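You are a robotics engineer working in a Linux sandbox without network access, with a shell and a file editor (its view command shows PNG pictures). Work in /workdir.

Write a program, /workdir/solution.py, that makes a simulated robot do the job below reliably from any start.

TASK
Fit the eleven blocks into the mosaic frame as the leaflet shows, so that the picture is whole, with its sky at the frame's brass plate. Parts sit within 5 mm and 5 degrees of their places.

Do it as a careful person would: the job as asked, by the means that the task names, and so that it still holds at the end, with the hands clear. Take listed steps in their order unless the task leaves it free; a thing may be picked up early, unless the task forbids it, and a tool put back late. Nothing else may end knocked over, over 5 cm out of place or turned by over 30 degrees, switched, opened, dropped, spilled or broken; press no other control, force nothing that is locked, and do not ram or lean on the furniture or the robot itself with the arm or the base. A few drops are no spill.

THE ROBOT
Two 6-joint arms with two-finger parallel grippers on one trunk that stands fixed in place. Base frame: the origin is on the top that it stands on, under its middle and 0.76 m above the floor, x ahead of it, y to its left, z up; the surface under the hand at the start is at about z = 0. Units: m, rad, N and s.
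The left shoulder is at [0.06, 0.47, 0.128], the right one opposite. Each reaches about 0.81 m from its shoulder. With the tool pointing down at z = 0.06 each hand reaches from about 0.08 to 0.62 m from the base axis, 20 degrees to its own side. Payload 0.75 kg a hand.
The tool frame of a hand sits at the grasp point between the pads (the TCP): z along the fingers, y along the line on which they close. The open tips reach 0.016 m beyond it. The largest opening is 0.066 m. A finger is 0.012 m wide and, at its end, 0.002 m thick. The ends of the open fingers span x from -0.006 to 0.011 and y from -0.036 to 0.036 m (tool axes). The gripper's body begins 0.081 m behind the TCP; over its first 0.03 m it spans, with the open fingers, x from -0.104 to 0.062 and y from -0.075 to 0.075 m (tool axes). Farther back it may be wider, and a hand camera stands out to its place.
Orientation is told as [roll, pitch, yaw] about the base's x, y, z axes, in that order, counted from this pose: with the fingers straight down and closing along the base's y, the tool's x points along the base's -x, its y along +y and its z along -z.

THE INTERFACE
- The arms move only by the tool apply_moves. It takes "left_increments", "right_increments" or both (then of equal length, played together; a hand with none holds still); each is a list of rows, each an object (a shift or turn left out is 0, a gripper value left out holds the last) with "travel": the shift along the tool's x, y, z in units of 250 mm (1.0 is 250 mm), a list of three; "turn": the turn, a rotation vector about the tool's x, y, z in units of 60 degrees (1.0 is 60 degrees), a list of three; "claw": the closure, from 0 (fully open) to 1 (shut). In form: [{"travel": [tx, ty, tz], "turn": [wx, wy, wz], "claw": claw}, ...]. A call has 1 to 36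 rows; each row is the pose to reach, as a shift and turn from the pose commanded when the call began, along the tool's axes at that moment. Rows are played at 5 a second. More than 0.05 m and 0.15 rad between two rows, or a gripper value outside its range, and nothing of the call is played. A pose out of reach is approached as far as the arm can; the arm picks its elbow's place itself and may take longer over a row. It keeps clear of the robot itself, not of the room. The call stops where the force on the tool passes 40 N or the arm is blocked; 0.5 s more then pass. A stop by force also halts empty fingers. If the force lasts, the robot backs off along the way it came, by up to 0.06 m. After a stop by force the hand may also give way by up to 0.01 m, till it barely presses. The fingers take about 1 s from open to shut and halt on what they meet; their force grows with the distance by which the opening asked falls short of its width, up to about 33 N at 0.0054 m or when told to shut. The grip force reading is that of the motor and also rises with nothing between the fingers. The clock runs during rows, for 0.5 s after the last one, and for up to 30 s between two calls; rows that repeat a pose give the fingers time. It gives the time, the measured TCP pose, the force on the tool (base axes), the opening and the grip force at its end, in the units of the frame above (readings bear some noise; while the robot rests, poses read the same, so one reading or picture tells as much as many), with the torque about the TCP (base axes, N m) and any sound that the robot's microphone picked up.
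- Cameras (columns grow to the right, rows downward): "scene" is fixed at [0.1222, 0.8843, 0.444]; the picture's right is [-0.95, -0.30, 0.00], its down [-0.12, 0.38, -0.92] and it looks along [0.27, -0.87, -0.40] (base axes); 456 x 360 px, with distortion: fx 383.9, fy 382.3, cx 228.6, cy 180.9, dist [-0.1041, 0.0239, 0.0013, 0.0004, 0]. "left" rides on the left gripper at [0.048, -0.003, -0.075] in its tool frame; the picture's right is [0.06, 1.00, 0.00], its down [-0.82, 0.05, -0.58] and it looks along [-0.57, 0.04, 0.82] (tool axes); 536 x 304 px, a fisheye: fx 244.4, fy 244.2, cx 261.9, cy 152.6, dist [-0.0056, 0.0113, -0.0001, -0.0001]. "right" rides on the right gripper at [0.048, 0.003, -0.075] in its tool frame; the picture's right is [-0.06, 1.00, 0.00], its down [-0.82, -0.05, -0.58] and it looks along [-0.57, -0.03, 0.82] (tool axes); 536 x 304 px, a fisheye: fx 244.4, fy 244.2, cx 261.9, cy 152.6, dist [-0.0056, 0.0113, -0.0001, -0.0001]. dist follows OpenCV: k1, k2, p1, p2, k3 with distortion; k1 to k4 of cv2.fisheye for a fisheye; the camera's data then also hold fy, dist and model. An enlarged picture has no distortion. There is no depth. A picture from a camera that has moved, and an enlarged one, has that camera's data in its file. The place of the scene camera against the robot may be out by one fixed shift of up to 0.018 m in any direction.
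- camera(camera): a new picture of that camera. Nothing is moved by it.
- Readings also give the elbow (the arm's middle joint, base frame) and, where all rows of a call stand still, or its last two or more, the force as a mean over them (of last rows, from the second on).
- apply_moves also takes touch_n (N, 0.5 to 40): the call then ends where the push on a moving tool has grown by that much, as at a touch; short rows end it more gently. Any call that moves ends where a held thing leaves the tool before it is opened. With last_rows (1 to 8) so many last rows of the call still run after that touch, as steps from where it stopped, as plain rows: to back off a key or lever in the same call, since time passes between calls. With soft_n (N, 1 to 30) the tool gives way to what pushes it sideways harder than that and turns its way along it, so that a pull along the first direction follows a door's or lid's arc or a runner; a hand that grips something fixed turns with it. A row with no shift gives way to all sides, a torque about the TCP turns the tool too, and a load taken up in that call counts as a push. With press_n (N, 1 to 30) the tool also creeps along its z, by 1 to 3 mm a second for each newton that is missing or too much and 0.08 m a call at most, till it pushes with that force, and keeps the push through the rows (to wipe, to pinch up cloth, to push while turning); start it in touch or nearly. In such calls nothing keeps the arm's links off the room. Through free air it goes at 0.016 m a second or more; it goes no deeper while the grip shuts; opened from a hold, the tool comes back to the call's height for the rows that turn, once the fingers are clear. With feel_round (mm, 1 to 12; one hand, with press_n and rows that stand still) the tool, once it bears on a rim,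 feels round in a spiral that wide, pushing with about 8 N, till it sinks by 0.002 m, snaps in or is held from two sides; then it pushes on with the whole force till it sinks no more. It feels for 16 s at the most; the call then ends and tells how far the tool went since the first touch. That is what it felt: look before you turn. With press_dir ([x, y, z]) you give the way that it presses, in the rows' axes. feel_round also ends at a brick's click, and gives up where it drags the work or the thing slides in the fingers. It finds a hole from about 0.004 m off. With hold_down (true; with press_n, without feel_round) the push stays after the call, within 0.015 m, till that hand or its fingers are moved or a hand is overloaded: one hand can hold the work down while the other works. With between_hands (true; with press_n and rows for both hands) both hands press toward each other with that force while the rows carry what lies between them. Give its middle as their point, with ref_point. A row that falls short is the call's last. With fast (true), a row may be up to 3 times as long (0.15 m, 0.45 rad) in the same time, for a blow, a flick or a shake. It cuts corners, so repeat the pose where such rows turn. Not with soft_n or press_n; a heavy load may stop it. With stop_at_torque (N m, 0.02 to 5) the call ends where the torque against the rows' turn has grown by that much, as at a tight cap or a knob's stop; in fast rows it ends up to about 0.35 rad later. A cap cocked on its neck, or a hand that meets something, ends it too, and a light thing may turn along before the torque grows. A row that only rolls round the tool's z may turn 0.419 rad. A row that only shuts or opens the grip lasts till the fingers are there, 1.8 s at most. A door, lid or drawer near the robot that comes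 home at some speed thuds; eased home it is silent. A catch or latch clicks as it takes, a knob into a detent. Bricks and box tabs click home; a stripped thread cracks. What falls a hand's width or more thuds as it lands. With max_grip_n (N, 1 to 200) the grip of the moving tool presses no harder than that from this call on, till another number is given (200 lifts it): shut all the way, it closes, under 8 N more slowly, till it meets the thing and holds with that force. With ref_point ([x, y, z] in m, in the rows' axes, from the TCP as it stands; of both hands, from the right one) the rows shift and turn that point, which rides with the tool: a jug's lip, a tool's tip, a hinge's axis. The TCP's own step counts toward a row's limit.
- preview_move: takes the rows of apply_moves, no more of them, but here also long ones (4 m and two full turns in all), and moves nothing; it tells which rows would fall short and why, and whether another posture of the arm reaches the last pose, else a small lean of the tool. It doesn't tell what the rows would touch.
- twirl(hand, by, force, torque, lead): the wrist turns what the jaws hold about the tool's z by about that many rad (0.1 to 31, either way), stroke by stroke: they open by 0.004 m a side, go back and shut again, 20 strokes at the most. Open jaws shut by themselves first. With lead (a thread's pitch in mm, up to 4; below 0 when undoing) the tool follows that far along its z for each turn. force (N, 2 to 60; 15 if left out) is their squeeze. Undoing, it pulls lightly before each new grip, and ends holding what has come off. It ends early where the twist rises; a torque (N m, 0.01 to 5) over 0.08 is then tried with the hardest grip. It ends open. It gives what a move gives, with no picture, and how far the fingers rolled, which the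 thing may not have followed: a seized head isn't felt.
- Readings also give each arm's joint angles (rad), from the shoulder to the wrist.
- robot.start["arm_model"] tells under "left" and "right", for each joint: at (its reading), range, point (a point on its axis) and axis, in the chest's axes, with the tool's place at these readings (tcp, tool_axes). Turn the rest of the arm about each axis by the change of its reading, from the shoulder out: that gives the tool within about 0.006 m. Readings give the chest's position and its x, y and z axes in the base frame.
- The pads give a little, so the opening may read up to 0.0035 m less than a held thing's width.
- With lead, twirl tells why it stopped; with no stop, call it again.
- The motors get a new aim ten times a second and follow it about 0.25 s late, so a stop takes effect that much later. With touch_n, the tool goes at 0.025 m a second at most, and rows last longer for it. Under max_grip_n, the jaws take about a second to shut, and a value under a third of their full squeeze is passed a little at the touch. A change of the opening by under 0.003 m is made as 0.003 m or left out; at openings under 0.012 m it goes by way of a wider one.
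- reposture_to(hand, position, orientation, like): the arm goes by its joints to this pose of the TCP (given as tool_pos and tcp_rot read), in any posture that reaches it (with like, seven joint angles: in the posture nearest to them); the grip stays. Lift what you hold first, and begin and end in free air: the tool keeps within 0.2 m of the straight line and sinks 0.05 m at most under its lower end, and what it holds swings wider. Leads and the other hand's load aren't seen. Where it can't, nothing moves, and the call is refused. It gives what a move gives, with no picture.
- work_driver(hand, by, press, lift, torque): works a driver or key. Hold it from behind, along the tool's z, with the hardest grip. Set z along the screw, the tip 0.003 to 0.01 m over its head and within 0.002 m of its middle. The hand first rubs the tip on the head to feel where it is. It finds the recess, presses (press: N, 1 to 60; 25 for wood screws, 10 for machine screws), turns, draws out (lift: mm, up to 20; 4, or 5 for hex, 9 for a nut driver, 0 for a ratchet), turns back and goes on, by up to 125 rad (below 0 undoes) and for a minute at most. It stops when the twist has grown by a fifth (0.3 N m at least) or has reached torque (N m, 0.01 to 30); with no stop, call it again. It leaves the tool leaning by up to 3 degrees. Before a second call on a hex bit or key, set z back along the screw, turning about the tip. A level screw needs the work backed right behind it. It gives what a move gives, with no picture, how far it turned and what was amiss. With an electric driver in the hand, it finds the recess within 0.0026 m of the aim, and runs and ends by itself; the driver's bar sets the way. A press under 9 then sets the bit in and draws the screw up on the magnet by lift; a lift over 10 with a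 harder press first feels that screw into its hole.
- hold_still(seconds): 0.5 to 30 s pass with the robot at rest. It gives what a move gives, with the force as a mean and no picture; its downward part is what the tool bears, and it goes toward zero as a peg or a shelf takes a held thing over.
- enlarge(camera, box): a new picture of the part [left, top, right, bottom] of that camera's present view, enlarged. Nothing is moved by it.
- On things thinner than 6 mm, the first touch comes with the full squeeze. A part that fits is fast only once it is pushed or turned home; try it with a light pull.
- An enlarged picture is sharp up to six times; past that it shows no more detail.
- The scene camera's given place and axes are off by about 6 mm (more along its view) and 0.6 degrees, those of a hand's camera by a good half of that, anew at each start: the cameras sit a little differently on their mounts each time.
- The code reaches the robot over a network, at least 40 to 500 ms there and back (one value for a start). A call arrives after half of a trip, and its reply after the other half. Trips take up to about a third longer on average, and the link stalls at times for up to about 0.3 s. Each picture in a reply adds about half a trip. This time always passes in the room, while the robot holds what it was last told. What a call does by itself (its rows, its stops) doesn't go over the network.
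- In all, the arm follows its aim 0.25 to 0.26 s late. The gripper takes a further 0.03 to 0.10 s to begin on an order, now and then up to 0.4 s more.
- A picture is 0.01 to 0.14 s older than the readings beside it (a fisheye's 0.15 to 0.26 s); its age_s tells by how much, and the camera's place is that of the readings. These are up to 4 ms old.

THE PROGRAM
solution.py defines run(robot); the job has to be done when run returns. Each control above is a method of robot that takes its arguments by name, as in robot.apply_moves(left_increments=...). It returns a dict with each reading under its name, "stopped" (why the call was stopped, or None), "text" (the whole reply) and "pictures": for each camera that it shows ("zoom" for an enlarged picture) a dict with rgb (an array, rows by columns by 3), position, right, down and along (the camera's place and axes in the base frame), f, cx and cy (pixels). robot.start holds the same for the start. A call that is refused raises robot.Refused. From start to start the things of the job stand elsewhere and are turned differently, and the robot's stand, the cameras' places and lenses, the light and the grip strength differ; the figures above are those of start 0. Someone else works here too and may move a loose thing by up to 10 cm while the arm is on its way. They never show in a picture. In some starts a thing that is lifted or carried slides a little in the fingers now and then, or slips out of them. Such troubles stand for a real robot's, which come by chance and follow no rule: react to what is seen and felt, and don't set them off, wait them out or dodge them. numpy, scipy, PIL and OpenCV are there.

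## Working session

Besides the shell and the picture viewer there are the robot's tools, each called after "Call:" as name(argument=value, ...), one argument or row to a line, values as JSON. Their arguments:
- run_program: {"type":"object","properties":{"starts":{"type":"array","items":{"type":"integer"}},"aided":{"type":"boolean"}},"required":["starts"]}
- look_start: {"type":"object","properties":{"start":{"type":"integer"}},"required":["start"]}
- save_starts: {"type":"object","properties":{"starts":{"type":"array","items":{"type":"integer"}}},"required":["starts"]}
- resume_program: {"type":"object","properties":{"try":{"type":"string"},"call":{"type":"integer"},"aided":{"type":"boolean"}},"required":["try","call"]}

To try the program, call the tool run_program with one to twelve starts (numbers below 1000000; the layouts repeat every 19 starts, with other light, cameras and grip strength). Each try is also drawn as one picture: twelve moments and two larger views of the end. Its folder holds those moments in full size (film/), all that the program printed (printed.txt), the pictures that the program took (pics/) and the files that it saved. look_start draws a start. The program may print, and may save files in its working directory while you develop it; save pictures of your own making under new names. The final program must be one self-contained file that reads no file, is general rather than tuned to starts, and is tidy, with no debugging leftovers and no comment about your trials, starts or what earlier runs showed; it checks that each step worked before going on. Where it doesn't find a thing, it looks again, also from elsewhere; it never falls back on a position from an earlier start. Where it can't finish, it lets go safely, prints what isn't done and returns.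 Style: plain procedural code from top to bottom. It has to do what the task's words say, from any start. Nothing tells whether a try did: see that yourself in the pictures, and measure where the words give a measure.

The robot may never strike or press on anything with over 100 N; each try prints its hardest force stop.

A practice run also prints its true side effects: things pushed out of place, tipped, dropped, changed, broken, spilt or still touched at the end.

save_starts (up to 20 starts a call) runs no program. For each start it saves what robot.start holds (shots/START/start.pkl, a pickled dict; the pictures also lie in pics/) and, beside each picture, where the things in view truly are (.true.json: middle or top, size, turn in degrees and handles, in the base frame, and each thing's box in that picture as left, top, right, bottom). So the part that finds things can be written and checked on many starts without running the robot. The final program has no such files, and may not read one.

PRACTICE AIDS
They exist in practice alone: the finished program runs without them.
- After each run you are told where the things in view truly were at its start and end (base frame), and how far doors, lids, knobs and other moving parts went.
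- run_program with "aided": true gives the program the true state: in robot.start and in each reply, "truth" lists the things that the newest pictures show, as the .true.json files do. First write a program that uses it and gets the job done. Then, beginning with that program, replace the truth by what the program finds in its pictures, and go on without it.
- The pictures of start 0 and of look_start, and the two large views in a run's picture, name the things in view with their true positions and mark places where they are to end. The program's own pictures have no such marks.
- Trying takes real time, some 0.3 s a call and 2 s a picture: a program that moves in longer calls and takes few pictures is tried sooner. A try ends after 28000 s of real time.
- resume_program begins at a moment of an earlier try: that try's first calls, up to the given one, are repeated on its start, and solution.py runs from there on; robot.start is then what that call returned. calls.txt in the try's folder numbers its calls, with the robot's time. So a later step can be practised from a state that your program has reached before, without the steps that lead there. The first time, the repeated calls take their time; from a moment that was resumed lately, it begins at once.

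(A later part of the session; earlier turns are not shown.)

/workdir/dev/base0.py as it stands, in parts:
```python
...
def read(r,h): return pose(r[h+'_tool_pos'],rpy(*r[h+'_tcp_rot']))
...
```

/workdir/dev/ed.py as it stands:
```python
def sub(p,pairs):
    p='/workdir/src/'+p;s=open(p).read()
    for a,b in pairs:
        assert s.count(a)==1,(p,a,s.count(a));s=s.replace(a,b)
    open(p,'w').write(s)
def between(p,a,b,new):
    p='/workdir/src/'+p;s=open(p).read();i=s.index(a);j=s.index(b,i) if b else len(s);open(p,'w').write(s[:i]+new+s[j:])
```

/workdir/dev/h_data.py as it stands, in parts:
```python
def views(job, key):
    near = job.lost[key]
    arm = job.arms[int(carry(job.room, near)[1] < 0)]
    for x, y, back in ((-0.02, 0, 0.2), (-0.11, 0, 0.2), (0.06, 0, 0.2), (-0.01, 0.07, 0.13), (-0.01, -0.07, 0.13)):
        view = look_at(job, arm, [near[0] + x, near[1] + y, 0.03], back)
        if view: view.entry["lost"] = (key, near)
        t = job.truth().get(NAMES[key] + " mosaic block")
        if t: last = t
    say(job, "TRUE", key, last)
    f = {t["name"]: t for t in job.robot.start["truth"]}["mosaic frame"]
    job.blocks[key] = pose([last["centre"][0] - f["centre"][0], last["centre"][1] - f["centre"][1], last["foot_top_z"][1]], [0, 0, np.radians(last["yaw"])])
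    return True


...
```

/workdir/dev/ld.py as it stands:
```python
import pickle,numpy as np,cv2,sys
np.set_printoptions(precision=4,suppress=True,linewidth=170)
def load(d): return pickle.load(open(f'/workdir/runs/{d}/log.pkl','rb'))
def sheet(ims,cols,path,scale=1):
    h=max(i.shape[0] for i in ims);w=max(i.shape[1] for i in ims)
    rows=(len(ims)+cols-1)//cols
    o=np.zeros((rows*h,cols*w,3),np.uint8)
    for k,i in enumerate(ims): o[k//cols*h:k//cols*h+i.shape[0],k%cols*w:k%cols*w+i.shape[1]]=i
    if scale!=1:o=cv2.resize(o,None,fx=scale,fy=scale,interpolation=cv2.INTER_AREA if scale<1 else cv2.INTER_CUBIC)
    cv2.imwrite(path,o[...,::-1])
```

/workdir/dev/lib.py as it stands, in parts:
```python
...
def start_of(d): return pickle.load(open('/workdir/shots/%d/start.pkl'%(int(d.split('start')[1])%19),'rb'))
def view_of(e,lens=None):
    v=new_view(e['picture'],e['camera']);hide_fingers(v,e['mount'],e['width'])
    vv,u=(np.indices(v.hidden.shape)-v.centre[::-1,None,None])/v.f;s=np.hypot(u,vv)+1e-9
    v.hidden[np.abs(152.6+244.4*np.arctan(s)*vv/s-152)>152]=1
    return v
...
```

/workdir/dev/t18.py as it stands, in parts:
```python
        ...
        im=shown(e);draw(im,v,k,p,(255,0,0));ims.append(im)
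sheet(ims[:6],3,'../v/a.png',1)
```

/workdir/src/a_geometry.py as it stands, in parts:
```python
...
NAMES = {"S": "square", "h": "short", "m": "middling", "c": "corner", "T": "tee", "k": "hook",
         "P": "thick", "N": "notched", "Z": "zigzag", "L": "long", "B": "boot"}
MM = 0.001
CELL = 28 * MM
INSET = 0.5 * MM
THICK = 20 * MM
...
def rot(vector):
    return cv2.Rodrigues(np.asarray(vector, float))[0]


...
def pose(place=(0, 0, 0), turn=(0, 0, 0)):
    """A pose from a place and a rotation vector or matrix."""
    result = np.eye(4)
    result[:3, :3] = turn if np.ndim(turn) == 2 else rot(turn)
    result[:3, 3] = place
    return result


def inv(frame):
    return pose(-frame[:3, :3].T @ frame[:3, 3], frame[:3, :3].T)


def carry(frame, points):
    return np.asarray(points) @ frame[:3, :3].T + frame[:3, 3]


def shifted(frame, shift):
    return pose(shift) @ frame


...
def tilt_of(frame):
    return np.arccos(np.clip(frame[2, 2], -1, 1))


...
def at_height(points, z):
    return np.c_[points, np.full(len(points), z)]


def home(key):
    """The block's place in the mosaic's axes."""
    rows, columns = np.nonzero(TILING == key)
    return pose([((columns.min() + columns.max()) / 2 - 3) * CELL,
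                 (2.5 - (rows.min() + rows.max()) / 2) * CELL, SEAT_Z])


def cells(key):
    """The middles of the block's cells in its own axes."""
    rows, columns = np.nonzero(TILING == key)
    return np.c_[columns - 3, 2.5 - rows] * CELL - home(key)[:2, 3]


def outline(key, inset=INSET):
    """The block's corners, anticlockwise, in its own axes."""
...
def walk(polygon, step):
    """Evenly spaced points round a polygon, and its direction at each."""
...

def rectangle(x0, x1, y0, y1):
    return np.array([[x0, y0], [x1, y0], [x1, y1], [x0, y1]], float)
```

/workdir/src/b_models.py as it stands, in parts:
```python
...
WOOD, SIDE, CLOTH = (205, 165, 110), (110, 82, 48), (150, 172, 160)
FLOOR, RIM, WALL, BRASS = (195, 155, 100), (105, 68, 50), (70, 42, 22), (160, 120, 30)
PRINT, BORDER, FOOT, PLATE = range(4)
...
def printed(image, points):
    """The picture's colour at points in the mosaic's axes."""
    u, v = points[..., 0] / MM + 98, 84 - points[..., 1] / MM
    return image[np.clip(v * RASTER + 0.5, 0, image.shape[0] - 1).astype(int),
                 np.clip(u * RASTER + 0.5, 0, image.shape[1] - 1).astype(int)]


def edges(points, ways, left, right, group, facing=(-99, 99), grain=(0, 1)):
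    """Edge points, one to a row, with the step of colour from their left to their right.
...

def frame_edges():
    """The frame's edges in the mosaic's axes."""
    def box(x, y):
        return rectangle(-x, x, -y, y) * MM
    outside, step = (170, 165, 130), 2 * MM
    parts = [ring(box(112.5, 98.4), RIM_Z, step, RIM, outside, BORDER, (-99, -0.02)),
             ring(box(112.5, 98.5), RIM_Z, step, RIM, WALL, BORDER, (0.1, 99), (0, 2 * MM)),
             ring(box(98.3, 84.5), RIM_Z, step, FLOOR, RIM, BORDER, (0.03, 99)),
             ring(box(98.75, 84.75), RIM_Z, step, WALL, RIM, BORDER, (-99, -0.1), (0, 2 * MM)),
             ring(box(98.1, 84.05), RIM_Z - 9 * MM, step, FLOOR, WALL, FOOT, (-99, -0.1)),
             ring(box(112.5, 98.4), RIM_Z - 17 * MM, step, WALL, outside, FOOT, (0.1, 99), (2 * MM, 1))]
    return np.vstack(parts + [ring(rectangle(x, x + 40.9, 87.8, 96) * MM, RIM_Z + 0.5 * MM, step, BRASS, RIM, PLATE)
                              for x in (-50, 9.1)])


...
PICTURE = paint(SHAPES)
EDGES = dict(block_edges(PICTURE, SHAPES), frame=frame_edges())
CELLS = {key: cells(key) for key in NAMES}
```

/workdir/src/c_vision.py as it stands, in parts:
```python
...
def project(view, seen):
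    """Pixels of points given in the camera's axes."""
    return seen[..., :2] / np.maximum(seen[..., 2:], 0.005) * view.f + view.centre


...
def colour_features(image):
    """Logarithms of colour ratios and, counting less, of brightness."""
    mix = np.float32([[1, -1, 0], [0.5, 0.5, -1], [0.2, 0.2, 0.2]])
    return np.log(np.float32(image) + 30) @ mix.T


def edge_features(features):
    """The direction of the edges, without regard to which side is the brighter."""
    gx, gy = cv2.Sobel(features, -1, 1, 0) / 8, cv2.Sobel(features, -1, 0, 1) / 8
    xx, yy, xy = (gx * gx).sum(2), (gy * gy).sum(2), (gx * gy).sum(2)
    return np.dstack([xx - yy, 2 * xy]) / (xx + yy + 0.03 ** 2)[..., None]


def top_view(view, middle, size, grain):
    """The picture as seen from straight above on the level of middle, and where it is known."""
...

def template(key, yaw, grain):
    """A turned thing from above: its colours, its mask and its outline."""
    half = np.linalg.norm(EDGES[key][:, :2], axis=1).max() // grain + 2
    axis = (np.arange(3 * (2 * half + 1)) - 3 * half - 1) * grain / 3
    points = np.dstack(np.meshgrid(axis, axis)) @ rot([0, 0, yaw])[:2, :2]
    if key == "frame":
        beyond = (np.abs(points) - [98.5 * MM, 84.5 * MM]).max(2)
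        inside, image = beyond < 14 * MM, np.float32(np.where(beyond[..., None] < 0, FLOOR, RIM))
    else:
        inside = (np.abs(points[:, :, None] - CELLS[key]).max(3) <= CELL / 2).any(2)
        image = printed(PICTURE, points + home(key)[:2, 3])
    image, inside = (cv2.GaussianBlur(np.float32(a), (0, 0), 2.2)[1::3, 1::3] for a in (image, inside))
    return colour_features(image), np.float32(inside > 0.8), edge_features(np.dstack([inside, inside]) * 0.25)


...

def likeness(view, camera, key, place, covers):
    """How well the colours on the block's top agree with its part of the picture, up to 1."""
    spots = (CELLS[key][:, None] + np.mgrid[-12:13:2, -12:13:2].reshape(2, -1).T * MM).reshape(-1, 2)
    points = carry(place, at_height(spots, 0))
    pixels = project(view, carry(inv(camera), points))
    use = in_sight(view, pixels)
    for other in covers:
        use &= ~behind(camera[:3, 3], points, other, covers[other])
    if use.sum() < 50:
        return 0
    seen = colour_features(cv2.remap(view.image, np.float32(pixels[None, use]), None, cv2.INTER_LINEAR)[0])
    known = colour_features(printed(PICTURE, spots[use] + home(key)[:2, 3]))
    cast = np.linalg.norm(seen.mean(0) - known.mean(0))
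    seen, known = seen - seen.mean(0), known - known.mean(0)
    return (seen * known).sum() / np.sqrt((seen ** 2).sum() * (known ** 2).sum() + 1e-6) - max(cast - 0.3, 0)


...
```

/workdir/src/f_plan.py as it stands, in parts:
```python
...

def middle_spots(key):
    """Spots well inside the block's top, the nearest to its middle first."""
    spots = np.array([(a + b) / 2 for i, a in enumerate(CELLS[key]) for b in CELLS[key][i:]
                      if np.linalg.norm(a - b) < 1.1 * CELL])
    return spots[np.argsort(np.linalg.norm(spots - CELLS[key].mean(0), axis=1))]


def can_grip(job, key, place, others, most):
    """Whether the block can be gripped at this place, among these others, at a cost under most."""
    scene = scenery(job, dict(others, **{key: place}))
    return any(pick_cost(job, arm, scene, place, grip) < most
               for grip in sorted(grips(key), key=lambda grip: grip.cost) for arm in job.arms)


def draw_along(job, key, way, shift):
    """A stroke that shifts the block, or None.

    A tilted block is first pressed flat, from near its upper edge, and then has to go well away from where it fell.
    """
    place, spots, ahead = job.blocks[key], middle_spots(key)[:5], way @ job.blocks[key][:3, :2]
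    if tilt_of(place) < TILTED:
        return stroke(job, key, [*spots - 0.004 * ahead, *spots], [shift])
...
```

Call:
run_program(
  starts=[123,126,137],
  aided=true,
)

```text
start 123: the program ran to its end; ended at 680 s after 329 calls; force stops 0; side effects: none; picture: runs/031_start123/film.png
truly, at the start (base frame, m): square mosaic block middle [0.288, -0.379, 0.019], turned 142.0 degrees; short mosaic block middle [0.375, -0.363, 0.019], turned 48.0 degrees; middling mosaic block middle [0.408, -0.27, 0.019], turned 92.0 degrees; corner mosaic block middle [0.188, -0.233, 0.01], turned -112.0 degrees; hook mosaic block middle [0.303, -0.202, 0.019], turned 128.0 degrees; tee mosaic block middle [0.408, 0.185, 0.019], turned 89.0 degrees; notched mosaic block middle [0.292, 0.273, 0.019], turned -88.0 degrees; thick mosaic block middle [0.432, -0.171, 0.019], turned 85.0 degrees; long mosaic block middle [0.266, 0.423, 0.016], turned -78.0 degrees; zigzag mosaic block middle [0.267, 0.182, 0.019], turned -10.0 degrees; boot mosaic block middle [0.392, 0.323, 0.019], turned -23.0 degrees; mosaic leaflet middle [0.555, 0.18, 0.143], turned -90.0 degrees; mosaic frame middle [0.35, 0.0, 0.021], turned -90.0 degrees; drying box door middle [0.501, -0.226, 0.127], turned to 0.0 degrees (shut 0.0, open 110.0); mosaic work board middle [0.35, 0.0, 0.008], turned -90.0 degrees; paint cup middle [0.42, 0.45, 0.03], turned -90.0 degrees
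truly, at the end (base frame, m): square mosaic block middle [0.171, 0.0, 0.028], turned -150.0 degrees; short mosaic block middle [0.264, -0.301, 0.037], turned -176.0 degrees; middling mosaic block middle [0.417, -0.393, 0.019], turned -80.0 degrees; corner mosaic block middle [0.104, -0.115, 0.028], turned -157.0 degrees; hook mosaic block middle [0.342, -0.296, 0.051], turned 127.0 degrees; tee mosaic block middle [0.403, 0.164, 0.038], turned -39.0 degrees; notched mosaic block middle [0.114, 0.136, 0.028], turned -133.0 degrees; thick mosaic block middle [0.443, -0.172, 0.019], turned -34.0 degrees; long mosaic block middle [0.166, -0.147, 0.014], turned 37.0 degrees; zigzag mosaic block middle [0.157, 0.278, 0.01], turned 32.0 degrees; boot mosaic block middle [0.235, 0.358, 0.022], turned 18.0 degrees; paint cup middle [0.42, 0.45, 0.03], turned -90.0 degrees; drying box knob middle [0.494, -0.404, 0.08], turned to -35.0 degrees (shut -35.0, open 35.0); drying box plug middle [0.42, -0.598, 0.16], turned 180.0 degrees; drying box door middle [0.501, -0.226, 0.127], turned to -0.0 degrees (shut 0.0, open 110.0); glue bowl middle [0.42, 0.565, 0.021], turned -90.0 degrees
truly, parts that move: drying box door turns from 0 (shut) to 110 (open) degrees: 0 at the start, 0 to 0 on the way, -0 at the end; drying box knob turns from -35 (shut) to 35 (open) degrees: -35 at the start, -35 to -35 on the way, -35 at the end; press screw turns from 0 (shut) to 1620 (open) degrees: 0 at the start, 0 to 0 on the way, 0 at the end
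117 SETBACK the corner block lies differently than was thought
Not done: the picture was not seen whole. Blocks not in place: square, short, middling, corner, tee, hook, thick, notched, zigzag, long, boot. Last trouble: the corner block lies differently than was thought.
329 END  worst 0.0 mm 0.0 deg

start 126: the program ran to its end; ended at 585 s after 318 calls; force stops 0; side effects: none; picture: runs/031_start126/film.png
truly, at the start (base frame, m): square mosaic block middle [0.264, -0.528, 0.015], turned -141.0 degrees; short mosaic block middle [0.39, -0.515, 0.014], turned 92.0 degrees; middling mosaic block middle [0.436, -0.358, 0.019], turned -61.0 degrees; corner mosaic block middle [0.29, -0.37, 0.019], turned -2.0 degrees; hook mosaic block middle [0.283, -0.278, 0.019], turned 159.0 degrees; tee mosaic block middle [0.425, 0.06, 0.019], turned -90.0 degrees; notched mosaic block middle [0.292, 0.173, 0.019], turned -88.0 degrees; thick mosaic block middle [0.408, -0.285, 0.019], turned 91.0 degrees; long mosaic block middle [0.269, 0.293, 0.019], turned -52.0 degrees; zigzag mosaic block middle [0.292, 0.085, 0.019], turned -92.0 degrees; boot mosaic block middle [0.408, 0.173, 0.019], turned 90.0 degrees; mosaic frame middle [0.35, -0.1, 0.021], turned -90.0 degrees; mosaic work board middle [0.35, -0.1, 0.008], turned -90.0 degrees; drying box door middle [0.501, -0.326, 0.127], turned to 0.0 degrees (shut 0.0, open 110.0); mosaic leaflet middle [0.555, 0.08, 0.143], turned -90.0 degrees; paint cup middle [0.42, 0.35, 0.03], turned -90.0 degrees
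truly, at the end (base frame, m): square mosaic block middle [0.305, -0.475, 0.019], turned 15.0 degrees; short mosaic block middle [0.164, -0.045, 0.028], turned 68.0 degrees; middling mosaic block middle [0.188, -0.469, 0.042], turned -11.0 degrees; corner mosaic block middle [0.142, 0.215, 0.028], turned 156.0 degrees; hook mosaic block middle [0.349, -0.411, 0.051], turned 56.0 degrees; tee mosaic block middle [0.124, 0.078, 0.042], turned -51.0 degrees; notched mosaic block middle [0.363, 0.359, 0.027], turned -170.0 degrees; thick mosaic block middle [0.059, -0.271, 0.01], turned 88.0 degrees; long mosaic block middle [0.205, 0.057, 0.02], turned -6.0 degrees; zigzag mosaic block middle [0.449, 0.245, 0.038], turned -45.0 degrees; boot mosaic block middle [0.439, 0.147, 0.037], turned -139.0 degrees; drying box door middle [0.501, -0.326, 0.127], turned to 0.0 degrees (shut 0.0, open 110.0); paint cup middle [0.42, 0.351, 0.03], turned -91.0 degrees; glue bowl middle [0.42, 0.465, 0.021], turned -90.0 degrees; drying box knob middle [0.494, -0.504, 0.08], turned to -35.0 degrees (shut -35.0, open 35.0); bead jar lid middle [0.57, 0.36, 0.087], turned -90.0 degrees
truly, parts that move: drying box door turns from 0 (shut) to 110 (open) degrees: 0 at the start, 0 to 0 on the way, 0 at the end; drying box knob turns from -35 (shut) to 35 (open) degrees: -35 at the start, -35 to -35 on the way, -35 at the end
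267 SETBACK the long block lies differently than was thought
Not done: the picture was not seen whole. Blocks not in place: square, short, middling, corner, tee, hook, thick, notched, zigzag, long, boot. Last trouble: the long block lies differently than was thought.
318 END  worst 0.0 mm 0.0 deg

start 137: the program ran to its end; ended at 634 s after 303 calls; force stops 0; side effects: none; picture: runs/031_start137/film.png
truly, at the start (base frame, m): square mosaic block middle [0.29, -0.355, 0.019], turned -178.0 degrees; short mosaic block middle [0.41, -0.353, 0.019], turned 30.0 degrees; middling mosaic block middle [0.374, -0.265, 0.019], turned -72.0 degrees; corner mosaic block middle [0.158, -0.337, 0.01], turned -121.0 degrees; hook mosaic block middle [0.25, -0.201, 0.019], turned 118.0 degrees; tee mosaic block middle [0.408, 0.185, 0.019], turned 89.0 degrees; notched mosaic block middle [0.292, 0.273, 0.019], turned -88.0 degrees; thick mosaic block middle [0.408, -0.185, 0.019], turned 91.0 degrees; long mosaic block middle [0.269, 0.375, 0.019], turned -178.0 degrees; zigzag mosaic block middle [0.273, 0.187, 0.019], turned -100.0 degrees; boot mosaic block middle [0.408, 0.273, 0.019], turned 90.0 degrees; drying box door middle [0.501, -0.226, 0.127], turned to 0.0 degrees (shut 0.0, open 110.0); mosaic frame middle [0.35, 0.0, 0.021], turned -90.0 degrees; mosaic leaflet middle [0.555, 0.18, 0.143], turned -90.0 degrees; mosaic work board middle [0.35, 0.0, 0.008], turned -90.0 degrees; drying box knob middle [0.494, -0.404, 0.08], turned to -35.0 degrees (shut -35.0, open 35.0)
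truly, at the end (base frame, m): square mosaic block middle [0.274, -0.41, 0.035], turned 90.0 degrees; short mosaic block middle [0.137, -0.25, 0.028], turned 125.0 degrees; middling mosaic block middle [0.41, -0.344, 0.019], turned -77.0 degrees; corner mosaic block middle [0.127, -0.005, 0.028], turned 18.0 degrees; hook mosaic block middle [0.134, -0.105, 0.042], turned -78.0 degrees; tee mosaic block middle [0.11, 0.113, 0.042], turned 155.0 degrees; notched mosaic block middle [0.061, 0.333, 0.01], turned -87.0 degrees; thick mosaic block middle [0.436, -0.188, 0.019], turned -69.0 degrees; long mosaic block middle [0.329, 0.272, 0.019], turned 103.0 degrees; zigzag mosaic block middle [0.171, 0.196, 0.028], turned 130.0 degrees; boot mosaic block middle [0.375, 0.341, 0.019], turned 28.0 degrees; paint cup middle [0.42, 0.45, 0.03], turned -90.0 degrees; drying box plug middle [0.42, -0.598, 0.16], turned 180.0 degrees; drying box knob middle [0.494, -0.404, 0.08], turned to -35.0 degrees (shut -35.0, open 35.0); drying box door middle [0.501, -0.226, 0.127], turned to -0.0 degrees (shut 0.0, open 110.0); glue bowl middle [0.42, 0.565, 0.021], turned -90.0 degrees
truly, parts that move: drying box door turns from 0 (shut) to 110 (open) degrees: 0 at the start, 0 to 0 on the way, -0 at the end; drying box knob turns from -35 (shut) to 35 (open) degrees: -35 at the start, -35 to -35 on the way, -35 at the end
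91 SETBACK the middling block lies differently than was thought
Not done: the picture was not seen whole. Blocks not in place: square, short, middling, corner, tee, hook, thick, notched, zigzag, long, boot. Last trouble: the middling block lies differently than was thought.
303 END  worst 0.0 mm 0.0 deg
```

```bash
cd /workdir/dev && cat > t20.py <<'E'
from lib import *
ims=[]
for d in sys.argv[1:]:
    L=load(d); seen={}
    for e in L:
        if e['tag']=='view' and 'lost' in e: seen.setdefault(e['lost'][0],[]).append(e)
    f={t['name']:t for t in start_of(d)['truth']}['mosaic frame']['centre'] if 'truth' in start_of(d) else None
    import json
    f=[t for t in json.load(open('/workdir/shots/%d/pics/000_left.true.json'%(int(d.split('start')[1])%19))) if t['name']=='mosaic frame'] if False else None
    for k,es in seen.items():
        t=[e['truth'].get(NAMES[k]+' mosaic block') for e in es]; t=[a for a in t if a][-1]
        print(d[-3:],k,t['tilt'],t['foot_top_z'],[e['call'] for e in es])
        e=es[0]; v=view_of(e); u=project(v,carry(inv(v.camera),e['lost'][1]*[1,1,0.4]))
        im=cv2.copyMakeBorder(e['picture']['rgb'],150,150,150,150,cv2.BORDER_CONSTANT); x,y=np.int32(np.clip(u,0,535))+150
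        im=im[y-100:y+100,x-100:x+100].copy(); cv2.putText(im,'%s %d'%(k,t['tilt']),(3,16),0,.6,(255,0,255),2); ims.append(im)
sheet(ims,8,'../v/a.png',1)
E
python t20.py 031_start123 031_start126 031_start137 | cut -d'[' -f1-2 | paste - - -
```

```text
123 S 90 [0.0, 0.055] 	123 h 90 [0.009, 0.064] 	123 m 0 [0.009, 0.029] 
123 c 90 [0.0, 0.055] 	123 T 90 [-0.011, 0.087] 	123 k 90 [0.009, 0.092] 
123 P 0 [0.009, 0.029] 	123 N 90 [0.0, 0.055] 	123 Z 180 [0.0, 0.02] 
123 L 90 [0.0, 0.027] 	123 B 90 [-0.018, 0.061] 	126 S 180 [0.009, 0.029] 
126 h 90 [0.0, 0.055] 	126 m 90 [0.0, 0.083] 	126 c 90 [0.0, 0.055] 
126 T 90 [0.0, 0.083] 	126 k 90 [0.009, 0.092] 	126 P 0 [0.0, 0.02] 
126 N 52 [-0.001, 0.055] 	126 Z 90 [-0.011, 0.087] 	126 L 89 [0.0, 0.04] 
126 B 90 [0.009, 0.064] 	137 S 79 [0.0, 0.07] 	137 h 90 [0.0, 0.055] 
137 c 90 [0.0, 0.055] 	137 T 90 [0.0, 0.083] 	137 k 90 [0.0, 0.083] 
137 P 0 [0.009, 0.029] 	137 N 0 [0.0, 0.02] 	137 Z 90 [0.0, 0.055] 
137 L 0 [0.009, 0.029] 	137 B 0 [0.009, 0.029] 	
```

View /workdir/v/a.png

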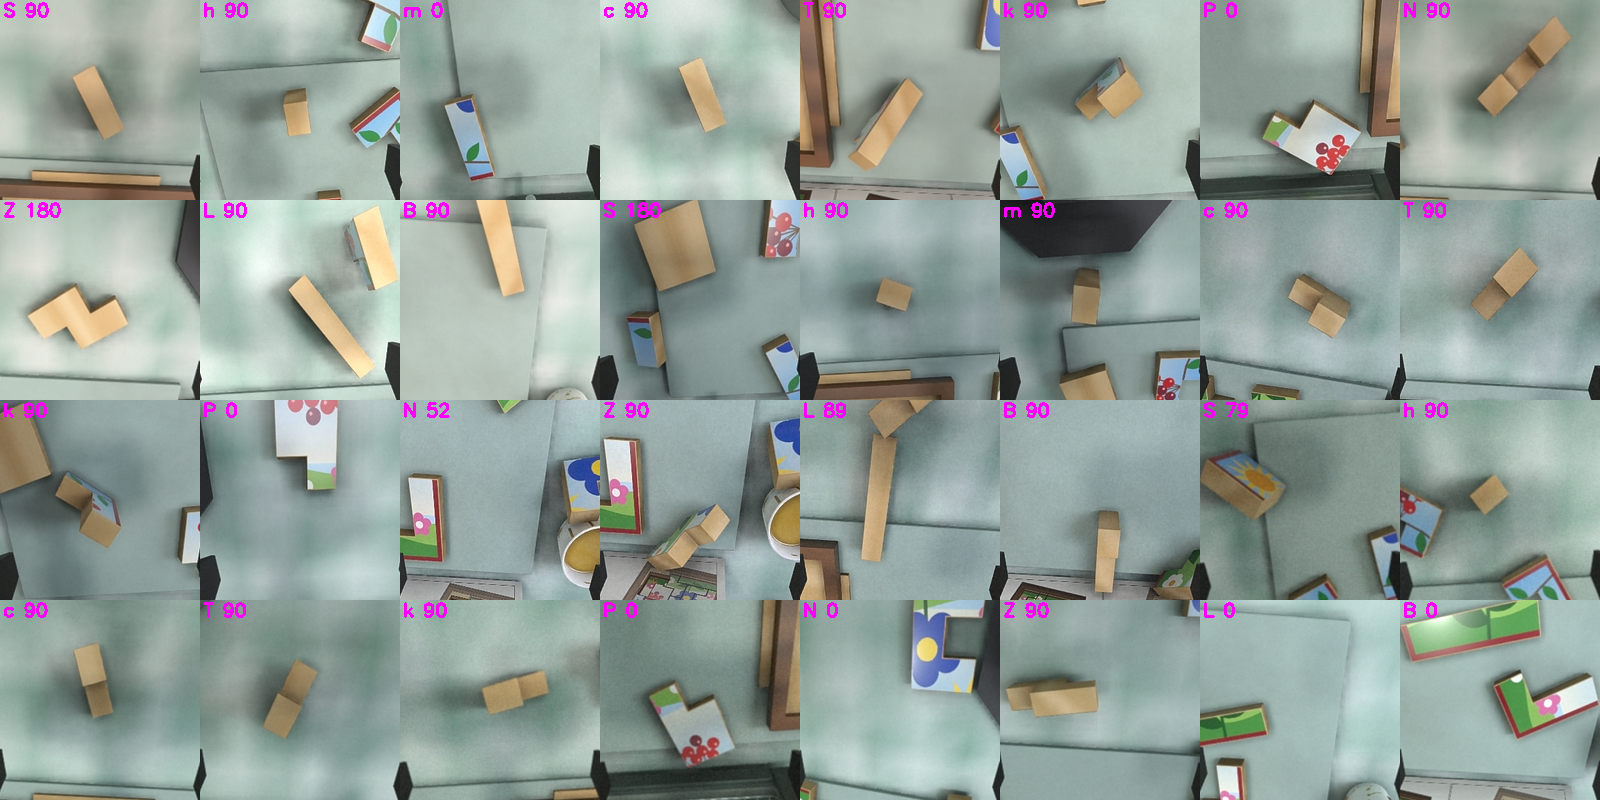

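```bash
cd /workdir/dev && cat ed.py && python - <<'E'
from ed import *
sub('a_geometry','''def rectangle(''','''def middle_spots(key):
    """The middles of the block's cells and the spots halfway between them, the nearest to its middle first."""
    spots = np.array([(a + b) / 2 for i, a in enumerate(cells(key)) for b in cells(key)[i:]
                      if np.linalg.norm(a - b) < 1.1 * CELL])
    return spots[np.argsort(np.linalg.norm(spots - cells(key).mean(0), axis=1))]


def tipped(way, angle):
    """The turn that dips a level direction, given as x and y, by this angle."""
    return rot(angle * np.array([-way[1], way[0], 0]) / np.hypot(*way[:2]))


def attitudes(key):
    """The turns after which the block can rest on the table with its print aside or down."""
    hull = outline(key)[cv2.convexHull(np.float32(outline(key) / MM), returnPoints=False)[:, 0]]
    sides = np.roll(hull, -1, 0) - hull
    feet = ((cells(key).mean(0) - hull) * sides).sum(1) / (sides ** 2).sum(1)
    return [tipped([y, -x], np.pi / 2) for x, y in sides[abs(feet - 0.5) < 0.55]] + [tipped([1, 0], np.pi)]


def rectangle(''')
between('f_plan','def middle_spots','def can_grip','')
sub('b_models','''def frame_edges():''','''def wires(key):
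    """Points along all the edges of the block's body, and their directions."""
    points, ways = walk(outline(key), 1.5 * MM)
    uprights = np.vstack([at_height(outline(key), -z) for z in np.arange(MM, THICK, 1.5 * MM)])
    return (np.vstack([at_height(points, 0), at_height(points, -THICK), uprights]),
            np.vstack([at_height(ways, 0)] * 2 + [[0, 0, 1]] * len(uprights)))


def cast(key, eye, points):
    """Where the rays from the eye to the points enter the block, as parts of their lengths, and the normals there.

    All is in the block's axes. The part is infinite for a ray that misses.
    """
    rays, half = points - eye + 1e-12, np.array([CELL / 2 - INSET, CELL / 2 - INSET, THICK / 2])
    middles, spread = (at_height(SPOTS[key], -THICK / 2)[:, None] - eye) / rays, half / np.abs(rays)
    first = (middles - spread).max(2)
    first[first > (middles + spread).min(2)] = np.inf
    faces = (middles[first.argmin(0), np.arange(len(rays))] - spread).argmax(1)
    return first.min(0), -np.sign(rays) * np.eye(3)[faces]


def looks(key, place, eye, points, beyond=CLOTH):
    """The colours that the eye sees toward the points, on the block or beyond it, and which are on it."""
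    eye, points = carry(inv(place), eye), carry(inv(place), points)
    parts, normals = cast(key, eye, points)
    met = parts < np.inf
    spots = eye + np.where(met, parts, 1)[:, None] * (points - eye)
    colours = np.where(normals[:, 2:] > 0, printed(PICTURE, spots[:, :2] + home(key)[:2, 3]), WOOD)
    light = 0.62 + 0.36 * normals @ place[2, :3] + 3 * (spots @ place[2, :3])
    return np.where(met[:, None], colours * light[:, None], beyond), met


def body_edges(key, place, eye, beyond):
    """The edges that the eye sees of a block in any attitude."""
    (points, ways), own_eye = wires(key), carry(inv(place), eye)
    aside = np.cross(own_eye - points, ways)
    aside *= 0.8 * MM / np.linalg.norm(aside, axis=1, keepdims=True)
    left, right = (looks(key, place, eye, carry(place, points + side * aside), beyond)[0] for side in (1, -1))
    seen = (cast(key, own_eye, points)[0] > 0.99) & (np.abs(left - right).sum(1) > 40)
    shown = (EDGES[key][:, 9] == PRINT) & (own_eye[2] > 0.3 * np.linalg.norm(own_eye))
    return np.vstack([edges(points, ways, left, right, BORDER)[seen], EDGES[key][shown]])


def frame_edges():''')
sub('b_models','''CELLS = {key: cells(key) for key in NAMES}''','''CELLS = {key: cells(key) for key in NAMES}
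SPOTS = {key: middle_spots(key) for key in NAMES}''')
E
cd ../src; grep -n "middle_spots" *.py
```

```text
def sub(p,pairs):
    p='/workdir/src/'+p;s=open(p).read()
    for a,b in pairs:
        assert s.count(a)==1,(p,a,s.count(a));s=s.replace(a,b)
    open(p,'w').write(s)
def between(p,a,b,new):
    p='/workdir/src/'+p;s=open(p).read();i=s.index(a);j=s.index(b,i) if b else len(s);open(p,'w').write(s[:i]+new+s[j:])
f_plan.py:199:def middle_spots(key):
f_plan.py:218:    place, spots, ahead = job.blocks[key], middle_spots(key)[:5], way @ job.blocks[key][:3, :2]
g_task.py:229:    spots = sorted(middle_spots(key), key=lambda spot: -round(carry(job.blocks[key], [*spot, 0])[2] / 0.004))Traceback (most recent call last):
  File "<stdin>", line 2, in <module>
TypeError: sub() takes 2 positional arguments but 3 were given
```

```bash
cd /workdir/dev && cat > ed.py <<'E'
def _p(p): return '/workdir/src/'+p+('' if p.endswith('.py') else '.py')
def sub(p,pairs,b=None):
    p=_p(p);s=open(p).read()
    for a,b in (pairs if b is None else [(pairs,b)]):
        assert s.count(a)==1,(p,a,s.count(a));s=s.replace(a,b)
    open(p,'w').write(s)
def between(p,a,b,new):
    p=_p(p);s=open(p).read();i=s.index(a);j=s.index(b,i) if b else len(s);open(p,'w').write(s[:i]+new+s[j:])
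E
python - <<'E'
from ed import *
sub('a_geometry','''def rectangle(''','''def middle_spots(key):
    """The middles of the block's cells and the spots halfway between them, the nearest to its middle first."""
    spots = np.array([(a + b) / 2 for i, a in enumerate(cells(key)) for b in cells(key)[i:]
                      if np.linalg.norm(a - b) < 1.1 * CELL])
    return spots[np.argsort(np.linalg.norm(spots - cells(key).mean(0), axis=1))]


def tipped(way, angle):
    """The turn that dips a level direction, given as x and y, by this angle."""
    return rot(angle * np.array([-way[1], way[0], 0]) / np.hypot(*way[:2]))


def attitudes(key):
    """The turns after which the block can rest on the table with its print aside or down."""
    hull = outline(key)[cv2.convexHull(np.float32(outline(key) / MM), returnPoints=False)[:, 0]]
    sides = np.roll(hull, -1, 0) - hull
    feet = ((cells(key).mean(0) - hull) * sides).sum(1) / (sides ** 2).sum(1)
    return [tipped([y, -x], np.pi / 2) for x, y in sides[abs(feet - 0.5) < 0.55]] + [tipped([1, 0], np.pi)]


def rectangle(''')
between('f_plan','def middle_spots','def can_grip','')
sub('f_plan','middle_spots(key)[:5]','SPOTS[key][:5]')
sub('g_task','sorted(middle_spots(key),','sorted(SPOTS[key],')
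sub('b_models','''def frame_edges():''','''def wires(key):
    """Points along all the edges of the block's body, and their directions."""
    points, ways = walk(outline(key), 1.5 * MM)
    uprights = np.vstack([at_height(outline(key), -z) for z in np.arange(MM, THICK, 1.5 * MM)])
    return (np.vstack([at_height(points, 0), at_height(points, -THICK), uprights]),
            np.vstack([at_height(ways, 0)] * 2 + [[0, 0, 1]] * len(uprights)))


def cast(key, eye, points):
    """Where the rays from the eye to the points enter the block, as parts of their lengths, and the normals there.

    All is in the block's axes. The part is infinite for a ray that misses.
    """
    rays, half = points - eye + 1e-12, np.array([CELL / 2 - INSET, CELL / 2 - INSET, THICK / 2])
    middles, spread = (at_height(SPOTS[key], -THICK / 2)[:, None] - eye) / rays, half / np.abs(rays)
    first = (middles - spread).max(2)
    first[first > (middles + spread).min(2)] = np.inf
    faces = (middles[first.argmin(0), np.arange(len(rays))] - spread).argmax(1)
    return first.min(0), -np.sign(rays) * np.eye(3)[faces]


def looks(key, place, eye, points, beyond=CLOTH):
    """The colours that the eye sees toward the points, on the block or beyond it, and which are on it."""
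    eye, points = carry(inv(place), eye), carry(inv(place), points)
    parts, normals = cast(key, eye, points)
    met = parts < np.inf
    spots = eye + np.where(met, parts, 1)[:, None] * (points - eye)
    colours = np.where(normals[:, 2:] > 0, printed(PICTURE, spots[:, :2] + home(key)[:2, 3]), WOOD)
    light = 0.62 + (0.36 * normals + 3 * spots) @ place[2, :3]
    return np.where(met[:, None], colours * light[:, None], beyond), met


def body_edges(key, place, eye, beyond):
    """The edges that the eye sees of a block in any attitude."""
    (points, ways), own_eye = wires(key), carry(inv(place), eye)
    aside = np.cross(own_eye - points, ways)
    aside *= 0.8 * MM / np.linalg.norm(aside, axis=1, keepdims=True)
    left, right = (looks(key, place, eye, carry(place, points + side * aside), beyond)[0] for side in (1, -1))
    seen = (cast(key, own_eye, points)[0] > 0.99) & (np.abs(left - right).sum(1) > 40)
    shown = (EDGES[key][:, 9] == PRINT) & (own_eye[2] > 0.3 * np.linalg.norm(own_eye))
    return np.vstack([edges(points, ways, left, right, BORDER)[seen], EDGES[key][shown]])


def frame_edges():''')
sub('b_models','''CELLS = {key: cells(key) for key in NAMES}''','''CELLS = {key: cells(key) for key in NAMES}
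SPOTS = {key: middle_spots(key) for key in NAMES}''')

between('c_vision','def template(','def likeness','''def template(key, place, eye, middle, grain):
    """A placed thing as a top view round middle shows it: its colours, its mask and its edges."""
    half = np.linalg.norm(EDGES[key][:, :2], axis=1).max() // grain + 2
    axis = (np.arange(3 * (2 * half + 1)) - 3 * half - 1) * grain / 3
    grid = np.dstack(np.meshgrid(axis, axis))
    points = grid @ place[:2, :2]
    if key == "frame":
        beyond = (np.abs(points) - [98.5 * MM, 84.5 * MM]).max(2)
        inside, image = beyond < 14 * MM, np.where(beyond[..., None] < 0, FLOOR, RIM)
    elif tilt_of(place) < ASKEW:
        inside = (np.abs(points[:, :, None] - CELLS[key]).max(3) <= CELL / 2).any(2)
        image = printed(PICTURE, points + home(key)[:2, 3])
    else:
        image, inside = looks(key, place, eye, middle + at_height(grid.reshape(-1, 2), 0))
    image, inside = (cv2.GaussianBlur(np.float32(a).reshape(len(axis), len(axis), -1), (0, 0), 2.2)[1::3, 1::3]
                     for a in (image, inside))
    return colour_features(image), np.float32(inside > 0.8), edge_features(np.dstack([inside, inside]) * 0.25)


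def guesses(view, key, middle, size, count, attitude=np.eye(3)):
    """The likeliest places of a thing in this attitude within a square round middle, with their scores."""
    grain = (5 if key == "frame" else 2.5) * MM
    features, known = top_view(view, middle, size, grain)
    lines = edge_features(features)
    middle = middle + attitude[:, 2] * 0
    turned = [pose(middle, rot([0, 0, yaw]) @ attitude) for yaw in np.arange(36) * np.pi / 18]
    scores = []
    for place in turned:
        colours, mask, rim = template(key, place, view.camera[:3, 3], middle, grain)
        def spread(image, kernel):
            return cv2.filter2D(image, -1, kernel, borderType=cv2.BORDER_REPLICATE)
        mask /= mask.sum()
        mean = (colours * mask[..., None]).sum((0, 1))
        colours = colours - mean
        means = spread(features, mask)
        variance = np.maximum(spread((features ** 2).sum(2), mask) - (means ** 2).sum(2), 0)
        own = ((colours ** 2).sum(2) * mask).sum()
        shared = sum(spread(features[..., c], colours[..., c] * mask) for c in range(3))
        outlined = sum(spread(lines[..., c], rim[..., c]) for c in range(2)) / np.linalg.norm(rim, axis=2).sum()
        scores.append(shared / np.sqrt(own * (variance + 0.15 * own)) + 0.7 * outlined
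                      - 0.6 * np.linalg.norm(means - mean, axis=2))
    scores = np.where(known, scores, -9)
    places = []
    for _ in range(count):
        turn, row, column = np.unravel_index(np.argmax(scores), scores.shape)
        places.append(shifted(turned[turn], np.r_[(np.array([column, row]) + 0.5) * grain - size, 0]))
        scores[np.arange(turn - 2, turn + 3) % 36, max(row - 3, 0):row + 4, max(column - 3, 0):column + 4] = -9
    return places


''')
E
cp ../bak/030/c_vision.py ../src/c_vision.py
cat > t21.py <<'E'
from lib import *
k='k';p=pose([0,0,.04],attitudes(k)[1]);eye=np.array([.1,.1,.3])
print({k:len(attitudes(k)) for k in NAMES})
for n in (45,135):
    g=at_height(np.mgrid[-n//2:n//2,-n//2:n//2].reshape(2,-1).T*.11/n,.04)
    t=time.time()
    for _ in range(10): looks(k,p,eye,g)
    print(n,(time.time()-t)/10)
t=time.time()
for _ in range(10): m=body_edges(k,p,eye,CLOTH)
print((time.time()-t)/10,m.shape)
E
python t21.py
```

```text
{'S': 5, 'h': 5, 'm': 5, 'c': 6, 'T': 7, 'k': 5, 'P': 6, 'N': 5, 'Z': 7, 'L': 5, 'B': 5}
45 0.0017422199249267577
135 0.014698338508605958
0.0031625986099243163 (261, 14)
```

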